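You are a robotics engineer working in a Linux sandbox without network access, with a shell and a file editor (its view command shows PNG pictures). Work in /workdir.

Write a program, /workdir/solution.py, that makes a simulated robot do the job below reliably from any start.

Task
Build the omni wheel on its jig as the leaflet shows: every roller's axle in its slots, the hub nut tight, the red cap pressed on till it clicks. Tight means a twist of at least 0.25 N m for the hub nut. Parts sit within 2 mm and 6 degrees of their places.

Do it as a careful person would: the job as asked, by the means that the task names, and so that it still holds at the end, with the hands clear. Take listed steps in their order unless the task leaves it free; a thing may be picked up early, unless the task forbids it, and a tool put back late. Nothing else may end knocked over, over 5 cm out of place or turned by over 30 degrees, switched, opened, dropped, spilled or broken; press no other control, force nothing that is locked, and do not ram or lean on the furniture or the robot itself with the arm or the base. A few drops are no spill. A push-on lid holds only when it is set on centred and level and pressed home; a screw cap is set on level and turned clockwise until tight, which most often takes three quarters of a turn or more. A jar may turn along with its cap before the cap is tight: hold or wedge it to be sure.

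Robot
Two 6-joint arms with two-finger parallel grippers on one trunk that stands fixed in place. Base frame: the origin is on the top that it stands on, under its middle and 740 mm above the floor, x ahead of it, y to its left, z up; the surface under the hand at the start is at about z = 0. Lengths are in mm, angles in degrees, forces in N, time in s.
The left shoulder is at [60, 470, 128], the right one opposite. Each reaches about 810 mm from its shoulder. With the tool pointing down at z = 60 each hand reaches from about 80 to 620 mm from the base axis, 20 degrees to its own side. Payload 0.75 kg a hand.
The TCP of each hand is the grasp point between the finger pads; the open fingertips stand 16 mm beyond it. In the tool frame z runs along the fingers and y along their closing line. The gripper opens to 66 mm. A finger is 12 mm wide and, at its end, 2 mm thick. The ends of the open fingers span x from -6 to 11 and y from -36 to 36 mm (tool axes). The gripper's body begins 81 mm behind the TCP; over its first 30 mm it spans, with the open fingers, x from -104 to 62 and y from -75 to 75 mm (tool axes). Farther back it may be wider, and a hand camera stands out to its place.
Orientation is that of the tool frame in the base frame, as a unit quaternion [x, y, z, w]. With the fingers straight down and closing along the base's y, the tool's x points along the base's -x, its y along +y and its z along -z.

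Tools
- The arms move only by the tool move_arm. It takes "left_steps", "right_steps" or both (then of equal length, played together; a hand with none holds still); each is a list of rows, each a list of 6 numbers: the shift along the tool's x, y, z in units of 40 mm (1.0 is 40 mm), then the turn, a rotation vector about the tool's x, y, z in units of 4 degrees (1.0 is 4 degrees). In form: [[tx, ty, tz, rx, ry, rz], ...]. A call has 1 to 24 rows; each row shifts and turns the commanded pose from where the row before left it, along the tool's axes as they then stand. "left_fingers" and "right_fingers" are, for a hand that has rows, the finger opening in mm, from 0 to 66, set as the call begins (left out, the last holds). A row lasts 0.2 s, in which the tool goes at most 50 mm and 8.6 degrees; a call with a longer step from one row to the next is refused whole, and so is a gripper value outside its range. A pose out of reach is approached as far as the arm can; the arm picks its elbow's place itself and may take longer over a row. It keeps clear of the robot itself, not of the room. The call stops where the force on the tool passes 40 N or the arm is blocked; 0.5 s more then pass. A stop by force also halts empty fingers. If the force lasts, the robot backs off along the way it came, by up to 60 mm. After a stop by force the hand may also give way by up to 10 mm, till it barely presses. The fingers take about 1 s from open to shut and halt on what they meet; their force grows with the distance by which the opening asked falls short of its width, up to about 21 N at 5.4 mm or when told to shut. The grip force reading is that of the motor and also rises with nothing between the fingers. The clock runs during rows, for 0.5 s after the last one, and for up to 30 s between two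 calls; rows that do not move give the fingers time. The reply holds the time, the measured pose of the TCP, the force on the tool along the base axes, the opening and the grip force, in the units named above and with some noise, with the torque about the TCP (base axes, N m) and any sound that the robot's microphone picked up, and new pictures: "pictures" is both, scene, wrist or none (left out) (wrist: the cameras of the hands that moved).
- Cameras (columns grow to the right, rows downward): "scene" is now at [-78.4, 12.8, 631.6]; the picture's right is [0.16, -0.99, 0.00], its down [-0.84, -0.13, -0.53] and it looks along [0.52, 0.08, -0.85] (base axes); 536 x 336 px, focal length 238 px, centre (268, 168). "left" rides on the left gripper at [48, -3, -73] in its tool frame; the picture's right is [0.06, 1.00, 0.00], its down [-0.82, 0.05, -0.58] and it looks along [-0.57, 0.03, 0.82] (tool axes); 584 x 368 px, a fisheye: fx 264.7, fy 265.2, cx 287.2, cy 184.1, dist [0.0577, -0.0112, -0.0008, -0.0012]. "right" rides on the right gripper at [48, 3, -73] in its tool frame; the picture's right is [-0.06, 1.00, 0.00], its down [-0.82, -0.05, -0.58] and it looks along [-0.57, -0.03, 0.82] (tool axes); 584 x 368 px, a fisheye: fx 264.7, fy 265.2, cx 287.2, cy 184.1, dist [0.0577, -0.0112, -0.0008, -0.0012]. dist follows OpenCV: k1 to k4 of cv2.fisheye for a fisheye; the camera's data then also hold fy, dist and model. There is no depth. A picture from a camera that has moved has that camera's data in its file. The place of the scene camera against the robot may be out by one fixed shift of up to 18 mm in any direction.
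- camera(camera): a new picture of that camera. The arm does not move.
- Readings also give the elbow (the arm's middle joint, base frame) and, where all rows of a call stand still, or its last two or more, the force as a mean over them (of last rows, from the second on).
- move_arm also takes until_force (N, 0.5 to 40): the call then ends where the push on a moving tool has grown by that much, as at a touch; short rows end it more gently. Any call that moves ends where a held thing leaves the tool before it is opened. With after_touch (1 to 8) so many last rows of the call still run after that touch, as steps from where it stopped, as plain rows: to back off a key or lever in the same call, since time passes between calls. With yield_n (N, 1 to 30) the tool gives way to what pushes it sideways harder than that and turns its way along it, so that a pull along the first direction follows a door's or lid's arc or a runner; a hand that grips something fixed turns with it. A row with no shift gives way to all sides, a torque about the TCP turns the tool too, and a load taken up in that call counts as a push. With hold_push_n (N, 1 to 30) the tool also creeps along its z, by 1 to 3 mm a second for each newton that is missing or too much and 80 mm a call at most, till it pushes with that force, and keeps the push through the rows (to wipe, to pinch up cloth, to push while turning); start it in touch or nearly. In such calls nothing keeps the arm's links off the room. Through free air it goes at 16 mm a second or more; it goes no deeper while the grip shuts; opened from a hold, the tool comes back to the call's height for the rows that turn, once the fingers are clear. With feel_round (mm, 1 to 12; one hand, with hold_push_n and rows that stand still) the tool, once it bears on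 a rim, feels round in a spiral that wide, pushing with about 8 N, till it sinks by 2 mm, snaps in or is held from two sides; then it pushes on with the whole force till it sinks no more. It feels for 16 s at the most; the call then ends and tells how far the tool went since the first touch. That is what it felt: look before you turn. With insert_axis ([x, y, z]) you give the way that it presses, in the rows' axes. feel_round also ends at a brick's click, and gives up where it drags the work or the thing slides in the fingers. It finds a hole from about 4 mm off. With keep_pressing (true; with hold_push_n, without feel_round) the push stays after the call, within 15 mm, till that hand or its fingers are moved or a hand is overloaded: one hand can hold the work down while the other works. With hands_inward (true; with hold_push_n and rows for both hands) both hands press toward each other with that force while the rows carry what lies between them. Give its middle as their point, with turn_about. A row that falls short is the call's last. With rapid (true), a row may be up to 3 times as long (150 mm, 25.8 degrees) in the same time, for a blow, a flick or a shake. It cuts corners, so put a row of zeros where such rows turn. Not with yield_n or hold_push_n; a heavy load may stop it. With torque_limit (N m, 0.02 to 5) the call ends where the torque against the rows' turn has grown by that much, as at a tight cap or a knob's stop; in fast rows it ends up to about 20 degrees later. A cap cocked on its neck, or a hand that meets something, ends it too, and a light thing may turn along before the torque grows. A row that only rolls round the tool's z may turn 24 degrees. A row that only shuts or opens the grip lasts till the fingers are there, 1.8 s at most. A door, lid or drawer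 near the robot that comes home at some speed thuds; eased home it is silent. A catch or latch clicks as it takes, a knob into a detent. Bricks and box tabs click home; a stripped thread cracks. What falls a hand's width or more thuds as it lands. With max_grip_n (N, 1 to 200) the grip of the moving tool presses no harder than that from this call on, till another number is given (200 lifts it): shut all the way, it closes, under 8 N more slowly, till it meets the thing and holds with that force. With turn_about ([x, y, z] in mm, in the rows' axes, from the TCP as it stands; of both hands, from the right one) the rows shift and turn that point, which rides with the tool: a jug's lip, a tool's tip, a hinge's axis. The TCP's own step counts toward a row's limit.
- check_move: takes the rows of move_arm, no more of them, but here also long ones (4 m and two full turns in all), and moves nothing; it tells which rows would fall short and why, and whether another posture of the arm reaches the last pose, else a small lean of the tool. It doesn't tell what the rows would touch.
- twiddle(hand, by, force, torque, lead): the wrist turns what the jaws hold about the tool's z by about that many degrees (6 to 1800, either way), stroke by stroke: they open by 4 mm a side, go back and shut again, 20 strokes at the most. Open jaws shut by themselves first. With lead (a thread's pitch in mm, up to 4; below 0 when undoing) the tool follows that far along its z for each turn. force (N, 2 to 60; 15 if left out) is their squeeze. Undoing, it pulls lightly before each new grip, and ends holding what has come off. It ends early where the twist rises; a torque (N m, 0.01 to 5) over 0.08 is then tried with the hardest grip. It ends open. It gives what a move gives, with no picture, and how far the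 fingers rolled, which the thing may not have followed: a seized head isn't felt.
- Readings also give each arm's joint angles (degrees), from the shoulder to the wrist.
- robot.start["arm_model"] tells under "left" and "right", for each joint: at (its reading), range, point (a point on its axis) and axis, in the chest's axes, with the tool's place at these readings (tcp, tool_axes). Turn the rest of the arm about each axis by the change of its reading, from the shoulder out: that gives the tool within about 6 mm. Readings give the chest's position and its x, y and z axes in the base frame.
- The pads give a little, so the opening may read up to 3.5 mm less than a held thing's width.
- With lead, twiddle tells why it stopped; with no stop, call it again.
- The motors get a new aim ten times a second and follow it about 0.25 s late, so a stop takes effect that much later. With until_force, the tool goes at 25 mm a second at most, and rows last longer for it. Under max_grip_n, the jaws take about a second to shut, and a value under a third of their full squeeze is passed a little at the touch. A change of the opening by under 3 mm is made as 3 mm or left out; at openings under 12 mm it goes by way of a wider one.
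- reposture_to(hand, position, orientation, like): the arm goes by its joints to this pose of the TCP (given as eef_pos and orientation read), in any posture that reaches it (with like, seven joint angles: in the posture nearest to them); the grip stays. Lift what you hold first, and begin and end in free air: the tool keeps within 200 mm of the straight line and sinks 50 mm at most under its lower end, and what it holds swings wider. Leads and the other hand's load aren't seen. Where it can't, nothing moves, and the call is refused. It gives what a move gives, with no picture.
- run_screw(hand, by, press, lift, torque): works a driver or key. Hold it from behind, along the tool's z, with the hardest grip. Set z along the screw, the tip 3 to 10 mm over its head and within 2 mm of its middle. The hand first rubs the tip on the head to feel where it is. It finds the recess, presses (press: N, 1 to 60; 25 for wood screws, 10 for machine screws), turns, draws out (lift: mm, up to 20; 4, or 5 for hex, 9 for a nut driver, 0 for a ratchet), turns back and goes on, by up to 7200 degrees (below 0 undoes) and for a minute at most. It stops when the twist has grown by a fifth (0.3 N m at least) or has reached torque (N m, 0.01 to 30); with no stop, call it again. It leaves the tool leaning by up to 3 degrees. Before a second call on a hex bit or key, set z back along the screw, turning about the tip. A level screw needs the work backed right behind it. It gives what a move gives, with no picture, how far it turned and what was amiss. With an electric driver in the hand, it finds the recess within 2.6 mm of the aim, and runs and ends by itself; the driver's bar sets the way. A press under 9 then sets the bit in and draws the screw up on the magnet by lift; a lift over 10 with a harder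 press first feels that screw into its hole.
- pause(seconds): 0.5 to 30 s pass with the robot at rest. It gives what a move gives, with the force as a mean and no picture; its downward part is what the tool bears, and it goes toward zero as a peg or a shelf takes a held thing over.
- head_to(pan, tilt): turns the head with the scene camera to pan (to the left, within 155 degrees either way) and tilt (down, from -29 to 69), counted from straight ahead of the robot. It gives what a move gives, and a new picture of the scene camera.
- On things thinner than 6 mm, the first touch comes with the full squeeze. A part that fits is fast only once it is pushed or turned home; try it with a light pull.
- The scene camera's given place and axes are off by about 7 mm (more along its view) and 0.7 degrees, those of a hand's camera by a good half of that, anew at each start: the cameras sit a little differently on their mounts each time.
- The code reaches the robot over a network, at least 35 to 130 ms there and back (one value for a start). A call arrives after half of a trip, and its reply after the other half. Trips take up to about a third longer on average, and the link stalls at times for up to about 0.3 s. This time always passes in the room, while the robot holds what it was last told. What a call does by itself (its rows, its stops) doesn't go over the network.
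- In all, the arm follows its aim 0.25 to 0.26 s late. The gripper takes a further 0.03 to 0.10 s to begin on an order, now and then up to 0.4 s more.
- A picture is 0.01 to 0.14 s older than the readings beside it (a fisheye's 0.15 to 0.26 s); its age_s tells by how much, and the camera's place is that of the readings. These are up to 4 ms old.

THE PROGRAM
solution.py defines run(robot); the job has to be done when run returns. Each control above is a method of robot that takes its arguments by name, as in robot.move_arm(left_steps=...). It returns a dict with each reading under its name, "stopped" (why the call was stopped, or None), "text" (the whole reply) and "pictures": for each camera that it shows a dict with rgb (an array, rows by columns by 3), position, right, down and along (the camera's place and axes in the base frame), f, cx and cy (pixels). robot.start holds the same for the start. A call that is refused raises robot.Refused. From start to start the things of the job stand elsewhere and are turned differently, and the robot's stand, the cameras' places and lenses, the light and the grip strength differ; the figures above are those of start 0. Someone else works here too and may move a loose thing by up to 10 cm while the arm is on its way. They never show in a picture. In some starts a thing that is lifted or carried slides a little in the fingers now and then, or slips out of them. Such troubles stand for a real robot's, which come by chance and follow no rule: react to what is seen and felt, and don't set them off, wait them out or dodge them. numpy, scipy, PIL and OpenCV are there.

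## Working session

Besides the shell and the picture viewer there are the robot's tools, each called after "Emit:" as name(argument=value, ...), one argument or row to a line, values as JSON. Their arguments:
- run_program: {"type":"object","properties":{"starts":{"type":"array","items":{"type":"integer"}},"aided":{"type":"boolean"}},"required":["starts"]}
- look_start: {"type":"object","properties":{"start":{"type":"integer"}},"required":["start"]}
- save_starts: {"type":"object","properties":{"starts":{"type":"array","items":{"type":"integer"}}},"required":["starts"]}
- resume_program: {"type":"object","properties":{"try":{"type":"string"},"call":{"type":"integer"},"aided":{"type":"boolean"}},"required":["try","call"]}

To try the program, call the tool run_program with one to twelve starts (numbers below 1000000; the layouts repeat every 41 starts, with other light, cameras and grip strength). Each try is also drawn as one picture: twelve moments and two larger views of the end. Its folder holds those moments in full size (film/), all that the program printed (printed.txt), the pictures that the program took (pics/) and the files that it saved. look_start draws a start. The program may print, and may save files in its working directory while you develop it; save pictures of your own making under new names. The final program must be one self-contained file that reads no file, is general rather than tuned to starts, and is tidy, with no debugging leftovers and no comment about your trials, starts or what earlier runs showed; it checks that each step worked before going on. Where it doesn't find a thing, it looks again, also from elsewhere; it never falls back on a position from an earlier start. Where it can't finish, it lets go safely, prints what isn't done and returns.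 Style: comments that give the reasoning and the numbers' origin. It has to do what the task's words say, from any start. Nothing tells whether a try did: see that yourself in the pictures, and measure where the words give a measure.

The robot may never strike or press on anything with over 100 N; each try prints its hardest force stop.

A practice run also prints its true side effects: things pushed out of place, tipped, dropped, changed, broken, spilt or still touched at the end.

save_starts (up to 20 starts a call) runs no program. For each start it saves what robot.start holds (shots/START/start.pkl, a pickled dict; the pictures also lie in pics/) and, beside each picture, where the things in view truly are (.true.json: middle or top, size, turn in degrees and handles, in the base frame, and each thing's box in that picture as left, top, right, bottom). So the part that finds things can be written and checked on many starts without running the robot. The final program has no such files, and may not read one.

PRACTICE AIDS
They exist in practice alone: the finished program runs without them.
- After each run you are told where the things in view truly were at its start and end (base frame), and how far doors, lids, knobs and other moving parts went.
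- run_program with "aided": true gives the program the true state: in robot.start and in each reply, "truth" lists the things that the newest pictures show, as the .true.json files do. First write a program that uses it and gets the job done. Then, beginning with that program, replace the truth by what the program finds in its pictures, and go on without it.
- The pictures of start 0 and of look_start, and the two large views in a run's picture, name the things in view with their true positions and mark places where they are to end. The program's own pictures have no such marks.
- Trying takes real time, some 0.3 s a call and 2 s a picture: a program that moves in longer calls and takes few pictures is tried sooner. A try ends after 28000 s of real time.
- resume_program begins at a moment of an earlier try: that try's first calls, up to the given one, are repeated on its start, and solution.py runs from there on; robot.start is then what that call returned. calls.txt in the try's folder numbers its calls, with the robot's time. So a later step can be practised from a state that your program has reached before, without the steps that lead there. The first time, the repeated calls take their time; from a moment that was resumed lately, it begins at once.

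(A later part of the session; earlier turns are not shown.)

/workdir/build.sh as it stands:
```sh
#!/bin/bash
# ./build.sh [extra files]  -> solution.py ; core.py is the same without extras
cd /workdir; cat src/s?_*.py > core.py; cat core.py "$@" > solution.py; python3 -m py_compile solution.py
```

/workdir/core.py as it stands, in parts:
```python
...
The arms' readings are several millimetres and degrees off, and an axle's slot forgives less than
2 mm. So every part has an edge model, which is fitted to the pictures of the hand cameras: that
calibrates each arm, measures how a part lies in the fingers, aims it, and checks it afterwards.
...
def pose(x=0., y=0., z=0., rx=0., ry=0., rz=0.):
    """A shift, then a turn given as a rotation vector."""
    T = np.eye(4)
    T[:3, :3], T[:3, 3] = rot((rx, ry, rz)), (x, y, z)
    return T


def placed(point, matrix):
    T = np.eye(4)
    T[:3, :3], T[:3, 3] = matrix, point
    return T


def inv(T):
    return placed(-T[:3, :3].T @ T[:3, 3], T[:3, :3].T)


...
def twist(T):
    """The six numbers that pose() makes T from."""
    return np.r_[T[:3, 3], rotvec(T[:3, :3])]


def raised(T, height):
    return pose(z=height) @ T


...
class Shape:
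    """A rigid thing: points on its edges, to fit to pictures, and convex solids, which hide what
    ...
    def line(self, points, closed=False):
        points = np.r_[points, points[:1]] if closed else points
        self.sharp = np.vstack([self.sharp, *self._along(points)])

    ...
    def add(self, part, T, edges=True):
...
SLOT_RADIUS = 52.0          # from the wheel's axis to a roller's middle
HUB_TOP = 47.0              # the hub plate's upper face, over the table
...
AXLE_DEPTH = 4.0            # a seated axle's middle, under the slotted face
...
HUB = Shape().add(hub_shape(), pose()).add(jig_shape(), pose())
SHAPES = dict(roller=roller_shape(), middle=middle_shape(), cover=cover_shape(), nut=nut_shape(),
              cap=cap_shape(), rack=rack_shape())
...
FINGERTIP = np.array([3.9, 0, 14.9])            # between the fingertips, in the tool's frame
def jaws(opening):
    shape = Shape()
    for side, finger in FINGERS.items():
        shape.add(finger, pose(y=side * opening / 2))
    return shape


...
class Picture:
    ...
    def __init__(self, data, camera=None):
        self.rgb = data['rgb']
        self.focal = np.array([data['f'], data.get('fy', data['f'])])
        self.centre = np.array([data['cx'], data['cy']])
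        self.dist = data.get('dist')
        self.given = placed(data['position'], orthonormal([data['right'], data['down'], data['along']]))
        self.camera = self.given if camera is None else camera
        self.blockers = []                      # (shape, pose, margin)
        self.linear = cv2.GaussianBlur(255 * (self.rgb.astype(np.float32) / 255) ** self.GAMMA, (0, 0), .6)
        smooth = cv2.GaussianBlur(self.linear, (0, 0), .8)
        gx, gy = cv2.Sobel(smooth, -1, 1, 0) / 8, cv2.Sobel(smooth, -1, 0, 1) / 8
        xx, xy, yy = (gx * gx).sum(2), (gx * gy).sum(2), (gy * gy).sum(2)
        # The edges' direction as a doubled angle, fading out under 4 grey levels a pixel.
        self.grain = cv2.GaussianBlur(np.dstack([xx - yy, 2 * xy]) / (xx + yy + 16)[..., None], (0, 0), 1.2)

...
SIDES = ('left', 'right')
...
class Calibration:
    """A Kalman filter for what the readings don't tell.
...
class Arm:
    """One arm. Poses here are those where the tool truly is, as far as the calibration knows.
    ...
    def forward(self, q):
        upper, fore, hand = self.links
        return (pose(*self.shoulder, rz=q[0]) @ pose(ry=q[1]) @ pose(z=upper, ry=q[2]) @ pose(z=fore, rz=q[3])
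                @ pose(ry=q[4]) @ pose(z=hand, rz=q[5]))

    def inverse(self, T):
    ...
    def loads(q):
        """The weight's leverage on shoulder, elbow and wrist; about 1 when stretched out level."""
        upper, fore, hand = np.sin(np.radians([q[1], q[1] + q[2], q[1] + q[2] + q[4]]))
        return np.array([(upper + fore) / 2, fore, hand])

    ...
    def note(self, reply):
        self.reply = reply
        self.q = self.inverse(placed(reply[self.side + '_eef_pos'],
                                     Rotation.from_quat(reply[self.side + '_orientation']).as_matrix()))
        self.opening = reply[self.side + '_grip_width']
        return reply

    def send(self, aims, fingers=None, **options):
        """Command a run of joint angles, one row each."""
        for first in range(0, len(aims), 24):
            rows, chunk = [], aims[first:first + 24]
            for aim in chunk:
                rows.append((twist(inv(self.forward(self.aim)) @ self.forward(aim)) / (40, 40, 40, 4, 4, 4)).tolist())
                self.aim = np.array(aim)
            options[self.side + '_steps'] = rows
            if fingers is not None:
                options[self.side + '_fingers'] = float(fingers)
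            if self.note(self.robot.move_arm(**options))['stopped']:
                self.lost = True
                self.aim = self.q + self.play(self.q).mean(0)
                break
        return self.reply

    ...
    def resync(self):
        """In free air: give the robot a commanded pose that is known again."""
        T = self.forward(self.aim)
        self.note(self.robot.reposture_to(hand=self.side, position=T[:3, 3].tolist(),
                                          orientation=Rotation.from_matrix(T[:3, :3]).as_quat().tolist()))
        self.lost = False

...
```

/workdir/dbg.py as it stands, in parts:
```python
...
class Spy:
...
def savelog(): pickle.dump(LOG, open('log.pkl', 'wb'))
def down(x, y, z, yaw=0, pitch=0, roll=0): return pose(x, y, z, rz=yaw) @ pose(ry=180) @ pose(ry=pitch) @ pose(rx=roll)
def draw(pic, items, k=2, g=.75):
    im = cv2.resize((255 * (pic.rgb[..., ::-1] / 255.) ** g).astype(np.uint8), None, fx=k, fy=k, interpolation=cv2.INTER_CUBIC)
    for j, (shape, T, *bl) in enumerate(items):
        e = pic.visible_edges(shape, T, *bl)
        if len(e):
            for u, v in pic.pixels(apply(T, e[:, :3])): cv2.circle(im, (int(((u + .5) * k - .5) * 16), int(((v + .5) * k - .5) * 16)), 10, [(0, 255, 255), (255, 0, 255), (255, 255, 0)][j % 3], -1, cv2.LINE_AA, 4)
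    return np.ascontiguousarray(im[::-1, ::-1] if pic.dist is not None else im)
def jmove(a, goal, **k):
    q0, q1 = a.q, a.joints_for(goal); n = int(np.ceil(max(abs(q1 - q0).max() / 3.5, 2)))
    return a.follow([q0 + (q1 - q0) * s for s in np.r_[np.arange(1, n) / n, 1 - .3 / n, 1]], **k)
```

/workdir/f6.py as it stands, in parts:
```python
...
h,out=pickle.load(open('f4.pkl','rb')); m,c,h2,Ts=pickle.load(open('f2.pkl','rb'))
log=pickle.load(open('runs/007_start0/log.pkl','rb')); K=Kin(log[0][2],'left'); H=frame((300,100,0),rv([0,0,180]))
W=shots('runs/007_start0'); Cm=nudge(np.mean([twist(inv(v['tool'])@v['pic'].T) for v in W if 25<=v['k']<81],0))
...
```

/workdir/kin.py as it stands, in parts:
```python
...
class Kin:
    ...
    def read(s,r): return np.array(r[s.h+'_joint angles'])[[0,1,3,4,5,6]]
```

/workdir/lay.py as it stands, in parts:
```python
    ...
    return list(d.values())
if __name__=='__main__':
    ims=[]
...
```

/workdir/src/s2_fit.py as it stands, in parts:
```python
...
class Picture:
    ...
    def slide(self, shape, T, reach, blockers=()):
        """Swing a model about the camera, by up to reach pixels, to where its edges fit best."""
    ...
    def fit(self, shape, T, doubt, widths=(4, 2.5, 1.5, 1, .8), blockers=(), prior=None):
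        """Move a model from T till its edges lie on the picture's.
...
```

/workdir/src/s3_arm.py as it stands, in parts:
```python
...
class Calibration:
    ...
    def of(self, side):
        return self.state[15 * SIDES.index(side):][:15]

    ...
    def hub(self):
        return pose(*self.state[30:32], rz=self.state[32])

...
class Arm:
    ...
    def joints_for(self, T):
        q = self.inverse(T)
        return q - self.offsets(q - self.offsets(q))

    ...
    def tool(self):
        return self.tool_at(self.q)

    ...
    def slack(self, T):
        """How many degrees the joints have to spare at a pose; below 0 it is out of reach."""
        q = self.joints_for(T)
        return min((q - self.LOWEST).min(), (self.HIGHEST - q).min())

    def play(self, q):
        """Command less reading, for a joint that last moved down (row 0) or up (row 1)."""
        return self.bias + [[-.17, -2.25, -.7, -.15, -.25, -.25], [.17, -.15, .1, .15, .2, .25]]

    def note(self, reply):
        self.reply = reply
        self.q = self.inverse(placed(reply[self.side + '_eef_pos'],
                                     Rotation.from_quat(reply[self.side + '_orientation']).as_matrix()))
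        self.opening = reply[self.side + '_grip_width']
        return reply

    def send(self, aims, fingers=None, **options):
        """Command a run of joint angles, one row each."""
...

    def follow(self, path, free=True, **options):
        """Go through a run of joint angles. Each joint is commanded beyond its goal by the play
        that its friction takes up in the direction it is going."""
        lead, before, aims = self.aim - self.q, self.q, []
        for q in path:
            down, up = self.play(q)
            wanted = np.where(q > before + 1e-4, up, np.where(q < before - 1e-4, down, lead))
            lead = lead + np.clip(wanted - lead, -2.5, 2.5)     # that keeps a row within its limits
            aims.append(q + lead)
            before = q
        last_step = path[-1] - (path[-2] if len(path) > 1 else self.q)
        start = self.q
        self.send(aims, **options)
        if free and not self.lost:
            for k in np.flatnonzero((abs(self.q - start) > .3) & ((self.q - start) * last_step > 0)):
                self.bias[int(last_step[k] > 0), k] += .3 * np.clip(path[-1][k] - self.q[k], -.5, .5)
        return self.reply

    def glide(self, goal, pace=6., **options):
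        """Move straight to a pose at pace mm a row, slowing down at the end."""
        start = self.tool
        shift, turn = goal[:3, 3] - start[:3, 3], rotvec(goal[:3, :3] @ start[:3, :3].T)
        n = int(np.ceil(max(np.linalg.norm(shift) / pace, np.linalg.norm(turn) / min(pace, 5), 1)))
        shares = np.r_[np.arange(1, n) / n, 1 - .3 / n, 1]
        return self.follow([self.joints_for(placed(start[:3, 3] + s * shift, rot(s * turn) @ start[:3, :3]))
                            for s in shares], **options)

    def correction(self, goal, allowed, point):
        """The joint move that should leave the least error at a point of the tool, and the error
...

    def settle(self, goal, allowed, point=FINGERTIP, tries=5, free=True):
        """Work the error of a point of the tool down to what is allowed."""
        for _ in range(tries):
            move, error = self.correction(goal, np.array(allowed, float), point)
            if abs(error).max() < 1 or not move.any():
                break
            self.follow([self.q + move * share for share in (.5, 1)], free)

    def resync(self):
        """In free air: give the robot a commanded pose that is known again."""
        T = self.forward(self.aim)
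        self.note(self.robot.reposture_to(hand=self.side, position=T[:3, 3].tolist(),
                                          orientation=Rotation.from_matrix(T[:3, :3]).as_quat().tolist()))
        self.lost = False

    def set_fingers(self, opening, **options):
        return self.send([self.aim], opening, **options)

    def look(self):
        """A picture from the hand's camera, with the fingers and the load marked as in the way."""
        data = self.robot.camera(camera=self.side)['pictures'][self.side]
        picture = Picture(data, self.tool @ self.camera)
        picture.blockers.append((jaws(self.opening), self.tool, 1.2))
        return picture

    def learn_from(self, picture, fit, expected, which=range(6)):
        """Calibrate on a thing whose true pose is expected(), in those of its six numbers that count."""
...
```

Emit:
run_program(
  starts=[0,1],
)

```text
start 0: the program ran to its end; ended at 443 s after 358 calls; force stops 0; side effects: none; picture: runs/008_start0/film.png
truly, at the start (base frame, mm): rubber roller middle [140.0, 326.0, 12.0], turned -132.0 degrees; rubber roller middle [132.0, -23.0, 12.0], turned 171.0 degrees; rubber roller middle [180.0, 188.0, 12.0], turned -50.0 degrees; rubber roller middle [126.0, 107.0, 12.0], turned 104.0 degrees; rubber roller middle [456.0, 156.0, 12.0], turned -92.0 degrees; rubber roller middle [445.0, 42.0, 12.0], turned -78.0 degrees; rubber roller middle [259.0, 2.0, 12.0], turned 170.0 degrees; rubber roller middle [386.0, -205.0, 12.0], turned 171.0 degrees; rubber roller middle [405.0, 187.0, 12.0], turned 119.0 degrees; rubber roller middle [387.0, 67.0, 12.0], turned 96.0 degrees; middle plate middle [465.0, 496.0, 18.0], turned -142.0 degrees; cover plate middle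 [201.0, -244.0, 9.0], turned -140.0 degrees; hub nut middle [516.0, -193.0, 6.0], turned -17.0 degrees; thread cap middle [292.0, 201.0, 7.0], turned -89.0 degrees; hub plate middle [298.0, 100.0, 66.0], turned -90.0 degrees; roller rack middle [340.0, -70.0, 10.0], turned -90.0 degrees
truly, at the end (base frame, mm): rubber roller middle [140.0, 326.0, 12.0], turned -132.0 degrees; rubber roller middle [132.0, -23.0, 12.0], turned 171.0 degrees; rubber roller middle [180.0, 188.0, 12.0], turned -50.0 degrees; rubber roller middle [126.0, 107.0, 12.0], turned 104.0 degrees; rubber roller middle [456.0, 156.0, 12.0], turned -92.0 degrees; rubber roller middle [445.0, 42.0, 12.0], turned -78.0 degrees; rubber roller middle [259.0, 2.0, 12.0], turned 170.0 degrees; rubber roller middle [386.0, -205.0, 12.0], turned 171.0 degrees; rubber roller middle [405.0, 187.0, 12.0], turned 119.0 degrees; rubber roller middle [387.0, 67.0, 12.0], turned 96.0 degrees; middle plate middle [465.0, 496.0, 18.0], turned -142.0 degrees; cover plate middle [201.0, -244.0, 9.0], turned -140.0 degrees; hub nut middle [516.0, -193.0, 6.0], turned -17.0 degrees; thread cap middle [292.0, 201.0, 7.0], turned -89.0 degrees; roller rack middle [340.0, 270.0, 10.0], turned -90.0 degrees; hub plate middle [298.0, 100.0, 66.0], turned -90.0 degrees
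0 [ 1.35  0.6  -2.18] -> [ 1.6  -2.91  6.97] [-0.99 -0.32  0.11] 5
l 560 -30 [ 0.35  1.55 -2.49] -> [-0.33  0.64 -2.12] [ 0.02  0.51 -0.14] 5
l 560 -40 [ 0.74 -0.58  0.19] -> [ 0.09 -1.56  1.48] [-0.73 -0.33 -0.14] 5
r 230 -30 [-1.17  0.41  0.19] -> [-0.61 -0.27  0.58] [ 0.3  -0.38  0.13] 5
r 230 -40 [-0.49 -0.41  0.59] -> [-0.53  0.4  -0.11] [ 0.54 -0.29  0.13] 5
r 230 -30 [ 0.5   0.11 -1.5 ] -> [-0.45  0.13  0.29] [ 0.77 -0.32  0.02] 5
r 230 -40 [-1.33 -0.04  1.  ] -> [-1.03  0.76 -1.  ] [ 0.11 -0.01  0.13] 5
r 230 -30 [ 0.55 -0.38  0.7 ] -> [-0.92 -0.12  0.4 ] [ 0.33 -0.15  0.13] 5
r 230 -40 [-1.19 -0.02  0.39] -> [-0.32 -0.12  0.4 ] [ 0.33 -0.15  0.13] 5
r 330 -30 [ 1.33  0.61 -0.89] -> [-0.81 -0.66 -2.07] [-0.61  0.09 -0.11] 5
r 330 -40 [ 0.01  0.38 -0.98] -> [ 0.41 -0.31 -2.  ] [-0.  0.  0.] 5
r 330 -30 [ 0.25 -0.85  0.  ] -> [-0.06  0.11 -0.5 ] [0.22 0.05 0.12] 1
r 330 -40 [0.05 0.58 0.3 ] -> [-0.47 -0.58 -0.9 ] [ 0.22  0.05 -0.11] 5
r 330 -30 [-1.07 -1.3   0.91] -> [ 0.89 -0.1  -1.73] [-0.12 -0.5  -0.11] 5
r 330 -40 [ 0.56 -0.2  -0.02] -> [ 1.16 -1.32 -0.32] [-0.25 -0.41 -0.33] 5
r 430 -30 [-0.94 -0.08 -1.68] -> [ 0.   -1.27 -2.48] [-0.3  -0.2   0.08] 5
r 430 -40 [-0.34 -0.22 -1.47] -> [ 0.01 -0.21 -3.79] [-0.05 -0.25 -0.01] 5
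r 430 -30 [-0.57 -1.68 -0.99] -> [ 0.13 -0.12 -2.61] [ 0.18 -0.14 -0.24] 5
r 430 -40 [ 0.23  0.12 -0.69] -> [ 0.23  0.12 -0.69] [-0.07 -0.09  0.08] 0
r 430 -30 [ 0.02 -0.58 -1.47] -> [ 0.26 -0.52 -1.89] [-0.14 -0.18 -0.08] 5
r 430 -40 [ 0.35 -0.48  0.3 ] -> [-0.05 -0.15 -2.  ] [ 0.09 -0.07  0.24] 5
r 500 -30 [-0.85  0.02 -2.98] -> [ 0.53 -0.54 -3.47] [-0.34 -0.23 -0.06] 5
r 500 -40 [-0.11 -1.16 -1.68] -> [ 0.07 -0.32 -4.49] [-0.26 -0.02 -0.06] 5
r 500 -30 [ 0.34 -1.06 -1.88] -> [ 0.71 -0.33 -0.88] [-0.24 -0.27 -0.06] 5
r 500 -40 [ 0.67  0.36 -2.68] -> [-0.37 -0.87 -4.48] [-0.36  0.03 -0.21] 5
r 500 -30 [-1.46 -0.29 -2.08] -> [ 0.38  0.07 -0.88] [-0.03 -0.36 -0.21] 5
r 500 -40 [-0.16 -0.67 -0.78] -> [ 0.06 -0.12 -1.49] [ 0.02 -0.26 -0.21] 5
r 560 -30 [-0.41 -0.39 -4.66] -> [ 0.31 -0.28 -3.39] [-0.42  0.19 -0.2 ] 5
r 560 -40 [-0.08 -1.62 -3.08] -> [ 0.05 -0.51 -0.99] [-0.21  0.1   0.06] 2
r 560 -30 [ 1.12 -0.79 -1.8 ] -> [-0.16 -2.32 -5.74] [-1.02 -0.03  0.16] 5
r 560 -40 [-0.4  -0.79 -2.58] -> [0.05 0.02 1.11] [-0.05 -0.1  -0.1 ] 2
r 560 -30 [ 0.5  -0.54 -0.5 ] -> [-0.55 -0.47  0.4 ] [-0.1   0.05  0.06] 5
r 560 -40 [ 0.08  0.02 -0.09] -> [ 0.08  0.02 -0.09] [-0.15 -0.06  0.06] 0
wall 1798425075.3175745 280.8860409259796 443.5

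start 1: the program ran to its end; ended at 428 s after 344 calls; force stops 0; side effects: none; picture: runs/008_start1/film.png
truly, at the start (base frame, mm): rubber roller middle [134.0, 135.0, 12.0], turned -8.0 degrees; rubber roller middle [353.0, 98.0, 12.0], turned -161.0 degrees; rubber roller middle [22.0, 279.0, 12.0], turned 9.0 degrees; rubber roller middle [363.0, 184.0, 12.0], turned -171.0 degrees; rubber roller middle [476.0, 435.0, 12.0], turned 104.0 degrees; rubber roller middle [227.0, -8.0, 12.0], turned 171.0 degrees; rubber roller middle [101.0, 51.0, 12.0], turned 52.0 degrees; rubber roller middle [93.0, -128.0, 12.0], turned -44.0 degrees; rubber roller middle [407.0, -222.0, 12.0], turned -178.0 degrees; rubber roller middle [334.0, -179.0, 12.0], turned 86.0 degrees; middle plate middle [331.0, 410.0, 18.0], turned -22.0 degrees; cover plate middle [211.0, -319.0, 9.0], turned 100.0 degrees; hub nut middle [379.0, 36.0, 6.0], turned 88.0 degrees; thread cap middle [236.0, 192.0, 7.0], turned 26.0 degrees; roller rack middle [290.0, -70.0, 10.0], turned -90.0 degrees; hub plate middle [248.0, 100.0, 66.0], turned -90.0 degrees
truly, at the end (base frame, mm): rubber roller middle [134.0, 135.0, 12.0], turned -8.0 degrees; rubber roller middle [353.0, 98.0, 12.0], turned -161.0 degrees; rubber roller middle [22.0, 279.0, 12.0], turned 9.0 degrees; rubber roller middle [363.0, 184.0, 12.0], turned -171.0 degrees; rubber roller middle [476.0, 435.0, 12.0], turned 104.0 degrees; rubber roller middle [227.0, -8.0, 12.0], turned 171.0 degrees; rubber roller middle [101.0, 51.0, 12.0], turned 52.0 degrees; rubber roller middle [93.0, -128.0, 12.0], turned -44.0 degrees; rubber roller middle [407.0, -222.0, 12.0], turned -178.0 degrees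; rubber roller middle [334.0, -179.0, 12.0], turned 86.0 degrees; middle plate middle [331.0, 410.0, 18.0], turned -22.0 degrees; cover plate middle [211.0, -319.0, 9.0], turned 100.0 degrees; hub nut middle [379.0, 36.0, 6.0], turned 88.0 degrees; thread cap middle [236.0, 192.0, 7.0], turned 26.0 degrees; roller rack middle [290.0, 270.0, 10.0], turned -90.0 degrees; hub plate middle [248.0, 100.0, 66.0], turned -90.0 degrees
 [ 0.44  0.79 -5.37] -> [ 1.26  0.39 -2.98] [ 0.2  -0.16  0.01] 5
l 560 -30 [-0.69 -0.35 -3.18] -> [ 0.16  0.07 -0.7 ] [ 0.16  0.2  -0.25] 3
l 560 -40 [-0.53 -0.25 -3.08] -> [ 0.03 -0.1   0.32] [ 0.2  -0.16  0.11] 3
r 230 -30 [0.56 0.81 0.79] -> [-0.14  0.06 -0.59] [0.01 0.11 0.13] 3
r 230 -40 [-0.14  0.59 -0.09] -> [-0.04 -0.16 -0.21] [ 0.32 -0.27  0.13] 4
r 230 -30 [-0.67 -0.97  1.11] -> [-0.03 -0.04 -1.7 ] [ 0.11 -0.01  0.13] 5
r 230 -40 [-0.03 -0.34  0.  ] -> [-0.77 -0.52 -0.31] [ 0.2  -0.25  0.13] 5
r 230 -30 [-0.4  -0.14  0.88] -> [-0.64 -0.28  1.5 ] [ 0.46 -0.05  0.02] 5
r 230 -40 [ 0.18  0.32 -0.01] -> [-0.28 -0.2   1.19] [ 0.32 -0.27 -0.22] 4
r 330 -30 [-1.08 -1.46 -1.8 ] -> [-0.07 -0.04 -1.33] [ 0.33 -0.39  0.37] 5
r 330 -40 [-0.03 -0.6  -1.5 ] -> [-0.23  0.02 -0.92] [ 0.16 -0.2   0.25] 3
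r 330 -30 [-1.33  0.29  0.8 ] -> [-0.1  1.  -1.8] [-0.2  -0.16  0.12] 5
r 330 -40 [-0.22  0.56 -2.29] -> [ 0.29 -0.19 -1.2 ] [-0.2  -0.16  0.  ] 5
r 330 -30 [ 0.24 -1.31  0.11] -> [-0.08  0.22 -1.02] [ 0.05 -0.22  0.25] 5
r 330 -40 [-0.12 -0.35  0.1 ] -> [ 0.52 -0.58 -0.22] [ 0.05 -0.22  0.25] 5
r 430 -30 [ 0.93 -0.66 -1.38] -> [ 0.02 -0.22 -1.4 ] [-0.09  0.07 -0.08] 3
r 430 -40 [0.39 0.15 0.29] -> [ 0.29 -0.15 -1.01] [ 0.18 -0.14  0.08] 1
r 430 -30 [ 0.08  0.61 -0.59] -> [ 0.56 -0.05 -2.4 ] [ 0.02 -0.16  0.24] 5
r 430 -40 [ 0.82 -0.46 -0.57] -> [ 0.74 -0.54 -3.28] [-0.32 -0.04  0.33] 5
r 430 -30 [ 0.57 -0.28 -0.17] -> [ 1.13  0.04 -2.5 ] [ 0.04 -0.32  0.4 ] 5
r 430 -40 [ 0.1  -1.85  0.3 ] -> [ 1.22  0.12 -2.52] [ 0.36 -0.29  0.4 ] 5
r 500 -30 [-0.13 -0.38 -6.66] -> [-0.04 -1.15 -8.06] [-0.83  0.1   0.3 ] 5
r 500 -40 [ 0.74  0.64 -0.99] -> [ 0.29 -1.07 -1.67] [-0.51 -0.04  0.3 ] 5
r 500 -30 [ 1.08 -0.36  0.01] -> [-0.83  0.88 -2.3 ] [ 0.11 -0.04  0.3 ] 5
r 500 -40 [0.22 0.43 0.31] -> [-0.12  0.14 -0.69] [-0.04 -0.11  0.2 ] 1
r 500 -30 [ 0.26 -0.51 -4.77] -> [ 1.07  0.2  -6.79] [-0.32  0.13  0.05] 5
r 500 -40 [ 0.37  0.08 -1.7 ] -> [ 0.17 -0.32 -1.5 ] [-0.06  0.15  0.3 ] 5
r 560 -30 [ -0.68  -0.74 -10.35] -> [-0.86 -4.25 -8.21] [-1.91  0.5   0.06] 5
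r 560 -40 [ 0.26 -0.67 -9.95] -> [-0.09 -0.19 -5.58] [-0.52  0.24  0.06] 5
r 560 -30 [ 0.37  0.23 -6.27] -> [-1.49 -2.3  -5.85] [-1.3   0.47  0.16] 5
r 560 -40 [-1.09 -0.76 -6.18] -> [ 0.05 -0.23 -0.6 ] [ 0.1  -0.05  0.16] 3
r 560 -30 [ 0.66  0.46 -3.98] -> [ 0.22 -0.    0.5 ] [ 0.16 -0.2   0.06] 3
r 560 -40 [ 0.32 -1.82 -2.97] -> [-0.06 -0.33 -0.51] [0.05 0.1  0.06] 4
wall 1798425061.4482305 268.00897121429443 427.7
```

```bash
ls /workdir/runs
```

```text
002_start1
005_start0
006_start0
007_start0
008_start0
008_start1
```

```bash
cd /workdir; cat > an1.py <<'E'
from core import *
import pickle,sys
np.set_printoptions(suppress=True, linewidth=200, precision=2)
def series(run,side):
    log=pickle.load(open(run+'/log.pkl','rb'))
    class R: start=dict(log[0][2],pictures=pickle.load(open('shots/0/start.pkl','rb'))['pictures'])
    a=Arm(R,side,Calibration()); C=a.forward(a.q); out=[]
    for k,(n,kw,r) in enumerate(log):
        if n=='reposture_to' and kw['hand']==side: C=placed(kw['position'],Rotation.from_quat(kw['orientation']).as_matrix())
        elif n=='move_arm' and side+'_steps' in kw:
            for s in kw[side+'_steps']: C=C@pose(*np.array(s)*[40,40,40,4,4,4])
        else: continue
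        a.note(r); out.append((k,a.inverse(C),a.q,len(kw.get(side+'_steps',[])),r))
    return out
if __name__=='__main__':
    import matplotlib; matplotlib.use('Agg'); import matplotlib.pyplot as plt
    fig,ax=plt.subplots(4,6,figsize=(18,11))
    for i,(run,side) in enumerate([(r,s) for r in sys.argv[1:] for s in SIDES]):
        S=series(run,side); c=np.array([s[1] for s in S]); q=np.array([s[2] for s in S]); dq=np.diff(q,axis=0); e=(c-q)[1:]; L=np.array([Arm.loads(x) for x in q])[1:]
        for j in range(6):
            ax[i,j].scatter(np.clip(dq[:,j],-1.2,1.2)+np.random.randn(len(dq))*.008,e[:,j],c=L[:,0],s=9,cmap='jet'); ax[i,j].grid()
    plt.tight_layout(); plt.savefig('v/a.png',dpi=85)
E
python3 an1.py runs/008_start0 runs/008_start1 && echo ok
```

```text
Traceback (most recent call last):
  File "/workdir/an1.py", line 16, in <module>
    import matplotlib; matplotlib.use('Agg'); import matplotlib.pyplot as plt
    ^^^^^^^^^^^^^^^^^
ModuleNotFoundError: No module named 'matplotlib'
```

```bash
cd /workdir; cat > plot.py <<'E'
import numpy as np, cv2
def panel(series,w=260,h=220,xl=None,yl=None,title='',line=False):
    im=np.full((h,w,3),255,np.uint8); X=np.concatenate([np.asarray(s[0],float) for s in series]); Y=np.concatenate([np.asarray(s[1],float) for s in series])
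    xl=xl or (X.min(),X.max()+1e-9); yl=yl or (Y.min(),Y.max()+1e-9)
    f=lambda x,y:(int(30+(x-xl[0])/(xl[1]-xl[0])*(w-36)),int(h-16-(y-yl[0])/(yl[1]-yl[0])*(h-22)))
    def ticks(l):
        s=10**np.floor(np.log10((l[1]-l[0])/3)); s*=5 if (l[1]-l[0])/s>16 else 2 if (l[1]-l[0])/s>7 else 1
        return np.arange(np.ceil(l[0]/s)*s,l[1],s)
    for t in ticks(xl): cv2.line(im,f(t,yl[0]),f(t,yl[1]),(215,)*3); cv2.putText(im,f'{round(t,3):g}',(f(t,0)[0]-8,h-3),0,.33,0)
    for t in ticks(yl): cv2.line(im,f(xl[0],t),f(xl[1],t),(215,)*3); cv2.putText(im,f'{round(t,3):g}',(0,f(0,t)[1]+3),0,.33,0)
    for k,s in enumerate(series):
        col=cv2.applyColorMap((np.clip(s[2],0,1)*255).astype(np.uint8)[None],cv2.COLORMAP_JET)[0] if len(s)>2 else [[(200,0,0),(0,0,220),(0,150,0),(0,140,200),(150,0,150),(90,90,90)][k%6]]*len(s[0])
        P=[f(x,y) for x,y in zip(s[0],s[1])]
        for i,(p,c) in enumerate(zip(P,col)):
            c=[int(v) for v in c]; cv2.circle(im,p,2 if not line else 1,c,-1)
            if line and i: cv2.line(im,P[i-1],p,c,1,cv2.LINE_AA)
    cv2.putText(im,title,(34,14),0,.4,0); return im
def grid(ims,cols,dst='v/a.png'):
    ims=list(ims); h=max(i.shape[0] for i in ims); w=max(i.shape[1] for i in ims)
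    ims=[np.pad(i,((0,h-i.shape[0]),(0,w-i.shape[1]),(0,0))) for i in ims]
    while len(ims)%cols: ims.append(ims[0]*0)
    cv2.imwrite(dst,np.vstack([np.hstack(ims[i:i+cols]) for i in range(0,len(ims),cols)]))
E
sed -i '/^if __name__/,$d' an1.py; cat >> an1.py <<'E'
if __name__=='__main__':
    from plot import *
    P=[]
    for i,(run,side) in enumerate([(r,s) for r in sys.argv[1:] for s in SIDES]):
        S=series(run,side); c=np.array([s[1] for s in S]); q=np.array([s[2] for s in S]); dq=np.diff(q,axis=0); e=(c-q)[1:]; L=np.array([Arm.loads(x) for x in q])[1:]
        for j in range(6): P.append(panel([(np.clip(dq[:,j],-1.2,1.2)+np.random.randn(len(dq))*.008,e[:,j],L[:,0])],xl=(-1.3,1.3),title=f'{side} j{j}'))
    grid(P,6)
E
rm v/a.png; python3 an1.py runs/008_start0 runs/008_start1
```

```text
(no output)
```

View /workdir/v/a.png

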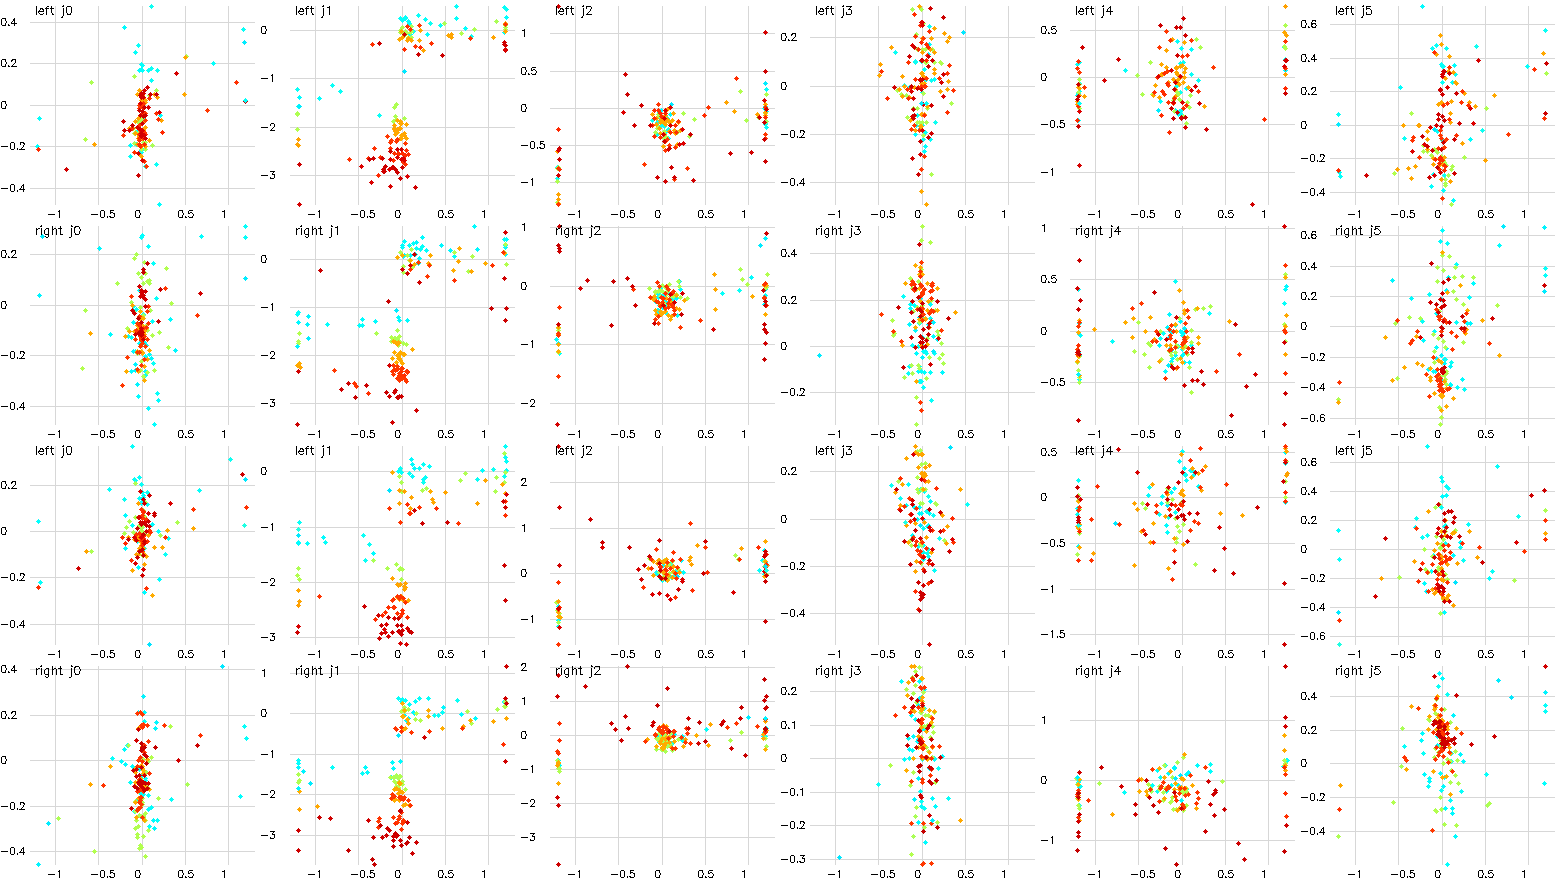

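```bash
cd /workdir; cat > e4.py <<'E'
def run(robot):
    robot=Spy(robot); cal=Calibration(); A={s:Arm(robot,s,cal) for s in SIDES}
    for s,m in(('left',1),('right',-1)): jmove(A[s],down(280,m*480,260,0)); A[s].resync()
    a=A['left']; jmove(a,down(300,100,200,-30)); print(robot.n)
    for k in range(4): a.send([a.aim])
    for k in range(3): a.note(robot.pause(seconds=2))
    step=np.array([.05,.2,.1,.05,.07,.07])
    for d,n in((1,22),(0,3),(-1,30),(0,3),(1,30),(0,3)):
        for k in range(n): a.send([a.aim+d*step])
    print(robot.n)
    for j in range(6):
        for d,n in((-1,5),(1,5)):
            for k in range(n): a.send([a.aim+d*4*step*np.eye(6)[j]])
    savelog()
E
./build.sh dbg.py e4.py
```

```text
(no output)
```

Emit:
run_program(
  starts=[1],
  aided=true,
)

```text
start 1: the program ran to its end; ended at 139 s after 163 calls; force stops 0; side effects: none; picture: runs/009_start1/film.png
truly, at the start (base frame, mm): rubber roller middle [134.0, 135.0, 12.0], turned -8.0 degrees; rubber roller middle [353.0, 98.0, 12.0], turned -161.0 degrees; rubber roller middle [22.0, 279.0, 12.0], turned 9.0 degrees; rubber roller middle [363.0, 184.0, 12.0], turned -171.0 degrees; rubber roller middle [476.0, 435.0, 12.0], turned 104.0 degrees; rubber roller middle [227.0, -8.0, 12.0], turned 171.0 degrees; rubber roller middle [101.0, 51.0, 12.0], turned 52.0 degrees; rubber roller middle [93.0, -128.0, 12.0], turned -44.0 degrees; rubber roller middle [407.0, -222.0, 12.0], turned -178.0 degrees; rubber roller middle [334.0, -179.0, 12.0], turned 86.0 degrees; middle plate middle [331.0, 410.0, 18.0], turned -22.0 degrees; cover plate middle [211.0, -319.0, 9.0], turned 100.0 degrees; hub nut middle [379.0, 36.0, 6.0], turned 88.0 degrees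; thread cap middle [236.0, 192.0, 7.0], turned 26.0 degrees; roller rack middle [290.0, -70.0, 10.0], turned -90.0 degrees; hub plate middle [248.0, 100.0, 66.0], turned -90.0 degrees
truly, at the end (base frame, mm): rubber roller middle [134.0, 135.0, 12.0], turned -8.0 degrees; rubber roller middle [353.0, 98.0, 12.0], turned -161.0 degrees; rubber roller middle [22.0, 279.0, 12.0], turned 9.0 degrees; rubber roller middle [363.0, 184.0, 12.0], turned -171.0 degrees; rubber roller middle [476.0, 435.0, 12.0], turned 104.0 degrees; rubber roller middle [227.0, -8.0, 12.0], turned 171.0 degrees; rubber roller middle [101.0, 51.0, 12.0], turned 52.0 degrees; rubber roller middle [93.0, -128.0, 12.0], turned -44.0 degrees; rubber roller middle [407.0, -222.0, 12.0], turned -178.0 degrees; rubber roller middle [334.0, -179.0, 12.0], turned 86.0 degrees; middle plate middle [331.0, 410.0, 18.0], turned -22.0 degrees; cover plate middle [211.0, -319.0, 9.0], turned 100.0 degrees; hub nut middle [379.0, 36.0, 6.0], turned 88.0 degrees; thread cap middle [236.0, 192.0, 7.0], turned 26.0 degrees; hub plate middle [248.0, 100.0, 66.0], turned -90.0 degrees; roller rack middle [290.0, 270.0, 10.0], turned -90.0 degrees
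5
103
```

```bash
cd /workdir; cat > an2.py <<'E'
from an1 import *
from plot import *
S=[s for s in series(sys.argv[1],'left') if s[0]>=int(sys.argv[2])]
k=np.array([s[0] for s in S]); c=np.array([s[1] for s in S]); q=np.array([s[2] for s in S]); jr=np.array([s[4]['left_joint angles'] for s in S])[:,[0,1,3,4,5,6]]*[-1,1,1,-1,1,-1]
jr-=(jr-q).mean(0)
grid([panel([(k,c[:,j]-q[0,j]),(k,q[:,j]-q[0,j]),(k,jr[:,j]-q[0,j])],w=760,h=290,line=True,title=f'j{j} cmd blue, q red, reading green') for j in range(6)],2)
E
rm -f v/a.png; python3 an2.py runs/009_start1 8
```

```text
(no output)
```

View /workdir/v/a.png

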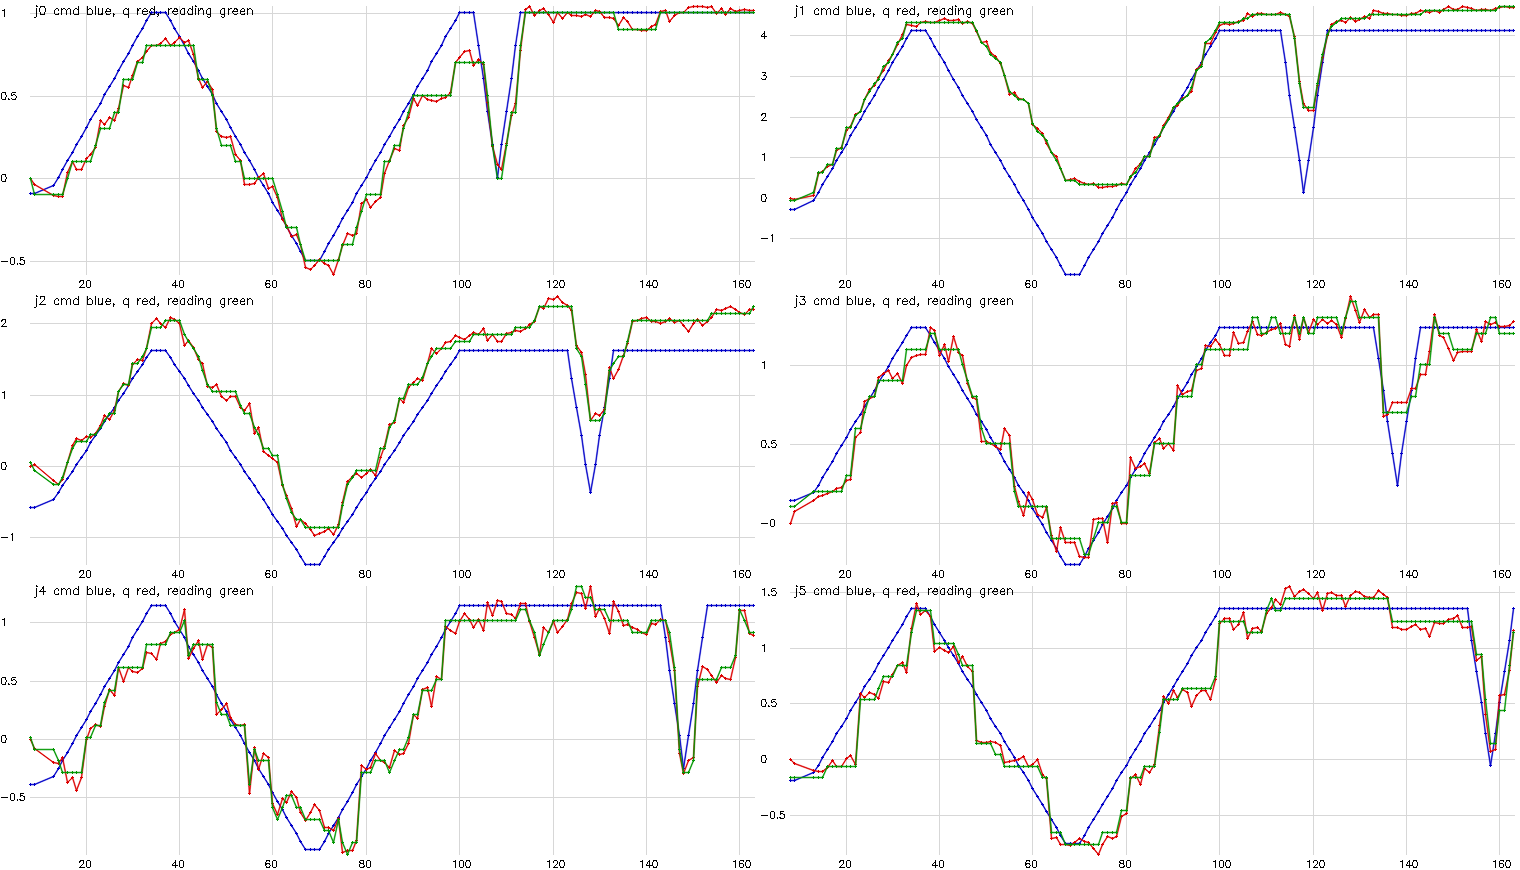

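```bash
cd /workdir; python3 - <<'E'
s=open('src/s3_arm.py').read()
a=s.index("    def play(self, q):"); b=s.index("    def note(self")
s=s[:a]+'''    def play(self, q):
        """Command less reading, for a joint that last moved down (row 0) or up (row 1). Measured
        on slow ramps; the shoulder's friction grows with its load."""
        load = self.loads(q)[0]
        return self.bias + [[-.15, -.35 - 2.7 * load, -.7, -.13, -.25, -.25],
                            [.15, .5 - 1.1 * load, 0., .13, .2, .25]]

'''+s[b:]
a=s.index("    def follow(self"); b=s.index("    def glide(self")
s=s[:a]+'''    def follow(self, path, free=True, **options):
        """Go through a run of joint angles. Each joint is commanded beyond its goal by the play
        that its friction takes up in the direction it is going. A joint left so creeps on; so in
        free air the command at last goes back into the middle of the play."""
        start, lead, aims = self.q, self.aim - self.q, []
        for before, q in zip([start, *path], path):
            down, up = self.play(q)
            wanted = np.where(q > before + 1e-4, up, np.where(q < before - 1e-4, down, lead))
            lead = lead + np.clip(wanted - lead, -2.5, 2.5)     # that keeps a row within its limits
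            aims.append(q + lead)
        if free:
            aims += [aims[-1], q + (down + up) / 2]
        self.send(aims, **options)
        if free and not self.lost:
            rising = (q > before).astype(int)
            for k in np.flatnonzero((abs(q - start) > .3) & ((q - start) * (q - before) > 0)):
                miss = np.clip(q[k] - self.q[k], -.4, .4)
                self.bias[rising[k], k] += .15 * miss
                self.bias[:, k] += .1 * miss
        return self.reply

'''+s[b:]
s=s.replace('''        for _ in range(tries):
            move, error = self.correction(goal, np.array(allowed, float), point)
            if abs(error).max() < 1 or not move.any():
                break
            self.follow([self.q + move * share for share in (.5, 1)], free)
''','''        stuck = np.zeros(6)
        for _ in range(tries):
            move, error = self.correction(goal, np.array(allowed, float), point)
            if abs(error).max() < 1 or not move.any():
                break
            before = self.q
            self.follow([before + move + np.where(stuck * move > 0, stuck, 0)])
            stuck = np.where(abs(self.q - before) < .4 * abs(move), stuck + np.sign(move) * self.SCATTER * .7, 0)
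''').replace("tries=5, free=True","tries=6")
open('src/s3_arm.py','w').write(s)
E
cat > e5.py <<'E'
OUT=open('out.txt','w')
def P(*a): print(*a,file=OUT,flush=True)
def T_of(t,z=None): return pose(*t['centre'][:2],t['centre'][2] if z is None else z,rz=t['yaw'])
def run(robot):
    robot=Spy(robot); cal=Calibration(); A={s:Arm(robot,s,cal) for s in SIDES}
    truth=robot.truth; hub=[t for t in truth if t['name']=='hub plate'][0]; cal.state[30:]=hub['centre'][0]+2+5,hub['centre'][1]-4,182
    for s,m in(('left',1),('right',-1)): jmove(A[s],down(280,m*480,260,0)); A[s].resync()
    a=A['left']; N=[0]
    def save(pic,*items): N[0]+=1; cv2.imwrite(f'd{N[0]:03d}.png',draw(pic,items)); return N[0]
    def hubfit(pic,shape=HUB,reach=20):
        T=pic.slide(shape,cal.hub,reach); f=pic.fit(shape,T,(5,5,5,3,3,3)); d=twist(inv(cal.hub)@f.pose)
        ok=a.learn_from(pic,f,lambda:cal.hub); P(' hub',round(f.score,2),f.count,d,ok,twist(inv(cal.hub)@f.pose)); return f
    H=cal.hub[:3,3]
    for k,(yaw,pitch,roll,z) in enumerate([(-57,0,0,190),(30,8,10,170),(-140,12,-8,165),(-57,25,0,160)]):
        g=down(H[0],H[1],z,yaw,pitch,roll)@pose(x=15); jmove(a,g); pic=a.look()
        if k==0:
            S=jaws(a.opening); pic.blockers.clear(); T=pic.slide(S,a.tool,16); f=pic.fit(S,T,(3,3,3,1,1,1)); P('fingers',f.score,twist(inv(a.tool)@f.pose),np.sqrt(np.diag(f.spread)))
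            a.learn_from(pic,f,lambda:a.tool); pic.blockers.append((S,a.tool,1.2))
        f=hubfit(pic,reach=60 if k<2 else 30)
    P('cal',cal.of('left'),cal.state[30:]); save(pic,(HUB,f.pose))
    rollers=[T_of(t) for t in truth if t['name']=='rubber roller' and t['centre'][1]>-30 and t['centre'][0]<420]
    R=SHAPES['roller']; wheel=Shape().add(HUB,pose())
    def best(cands): return max(cands,key=lambda T:min(a.slack(T),40)-abs(a.joints_for(T)[5])*.1)
    def near(T): 
        t=min([t for t in robot.truth if t['name']=='rubber roller'],key=lambda t:np.linalg.norm(T[:3,3]-t['centre'])); return t['centre'],t['yaw'],t['tilt']
    G=pose(ry=180)@pose(*(-FINGERTIP+(0,0,6.5)))
    for k in range(5):
        X=rollers[k]; g=best([X@pose(rz=f)@G for f in(0,180)])
        jmove(a,raised(g,140),fingers=44); a.glide(raised(g,45),20); pic=a.look()
        f=pic.fit(R,pic.slide(R,X,40),(5,5,2,.1,1,10)); P('roller',k,round(f.score,2),twist(inv(X)@f.pose)); save(pic,(R,f.pose)); X=f.pose
        g=best([X@pose(rz=f)@G for f in(0,180)]); a.glide(raised(g,12),8); a.settle(raised(g,12),(.8,.8,3,1,1,1)); a.glide(g,3); a.settle(g,(1,1,1.5,1,1,1),tries=2)
        P(' grasp err',twist(inv(g)@a.tool)); a.set_fingers(0); held=inv(a.tool)@X; held[1,3]=0
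        a.glide(raised(g,125),15); pic=a.look(); pic.blockers=[(jaws(a.opening),a.tool,.3)]
        f=pic.fit(R,a.tool@held,(2,1,2,.1,3,2)); P(' held',a.opening,round(f.score,2),twist(inv(a.tool@held)@f.pose),np.sqrt(np.diag(f.spread))); held=inv(a.tool)@f.pose; save(pic,(R,f.pose))
        def goal(hubT):
            S=hubT@pose(rz=36+72*k)@pose(SLOT_RADIUS,0,HUB_TOP-AXLE_DEPTH,rz=90)
            return [S@pose(rx=8)@pose(rz=f)@inv(held) for f in(0,180)]
        i=int(np.argmax([min(a.slack(T),40)-abs(a.joints_for(T)[5])*.1 for T in goal(cal.hub)])); g=goal(cal.hub)[i]; P(' slack',a.slack(g),a.joints_for(g))
        jmove(a,raised(g,100)); a.glide(raised(g,25),10)
        for h in(25,10):
            if h==10: a.glide(raised(g,10),3); a.settle(raised(g,10),(.6,.6,2,1,1,.7),held[:3,3])
            pic=a.look(); pic.blockers.append((R,a.tool@held,1.5)); f=hubfit(pic,wheel,8); pic.blockers=[(jaws(a.opening),a.tool,.3)]
            fr=pic.fit(R,a.tool@held,(2,1,2,.1,3,2)); P(' held',round(fr.score,2),twist(inv(a.tool@held)@fr.pose)); held=inv(a.tool)@fr.pose; g=goal(f.pose)[i]
        save(pic,(R,fr.pose),(wheel,f.pose,[(R,fr.pose,1)])); hubT=f.pose
        S=hubT@pose(rz=36+72*k)@pose(SLOT_RADIUS,0,0,rz=90); st=lambda:(twist(inv(S)@a.tool@held)[:3],a.reply['left_force'])
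        a.settle(raised(g,9),(.6,.6,2,1,1,.7),held[:3,3]); P(' hover',*st(),robot.n)
        a.glide(raised(g,-2),1.5,free=False); P(' down',*st())
        a.glide(raised(g,-5),1.5,free=False); P(' down',*st())
        pic=a.look(); pic.blockers=[(jaws(a.opening),a.tool,.3)]; fr=pic.fit(R,a.tool@held,(2,1,2,.1,5,2),blockers=[(wheel,hubT,.5)]); P(' held',round(fr.score,2),twist(inv(a.tool@held)@fr.pose),near(fr.pose)); save(pic,(R,fr.pose),(wheel,hubT,[(R,fr.pose,1)]))
        a.follow([a.q]); a.set_fingers(32); a.glide(raised(a.tool,40),6); pic=a.look()
        S0=S@pose(z=43); f=hubfit(pic,wheel,8); fr=pic.fit(R,S0,(2,2,2,.1,5,5),blockers=[(wheel,f.pose,.5)]); P(' placed',round(fr.score,2),twist(inv(f.pose@pose(rz=36+72*k)@pose(SLOT_RADIUS,0,0,rz=90))@fr.pose),near(fr.pose),robot.n); save(pic,(R,fr.pose),(wheel,f.pose,[(R,fr.pose,1)]))
        wheel.add(R,inv(hubT)@S0,False); a.glide(raised(a.tool,60),15)
    savelog()
E
./build.sh dbg.py e5.py
```

```text
(no output)
```

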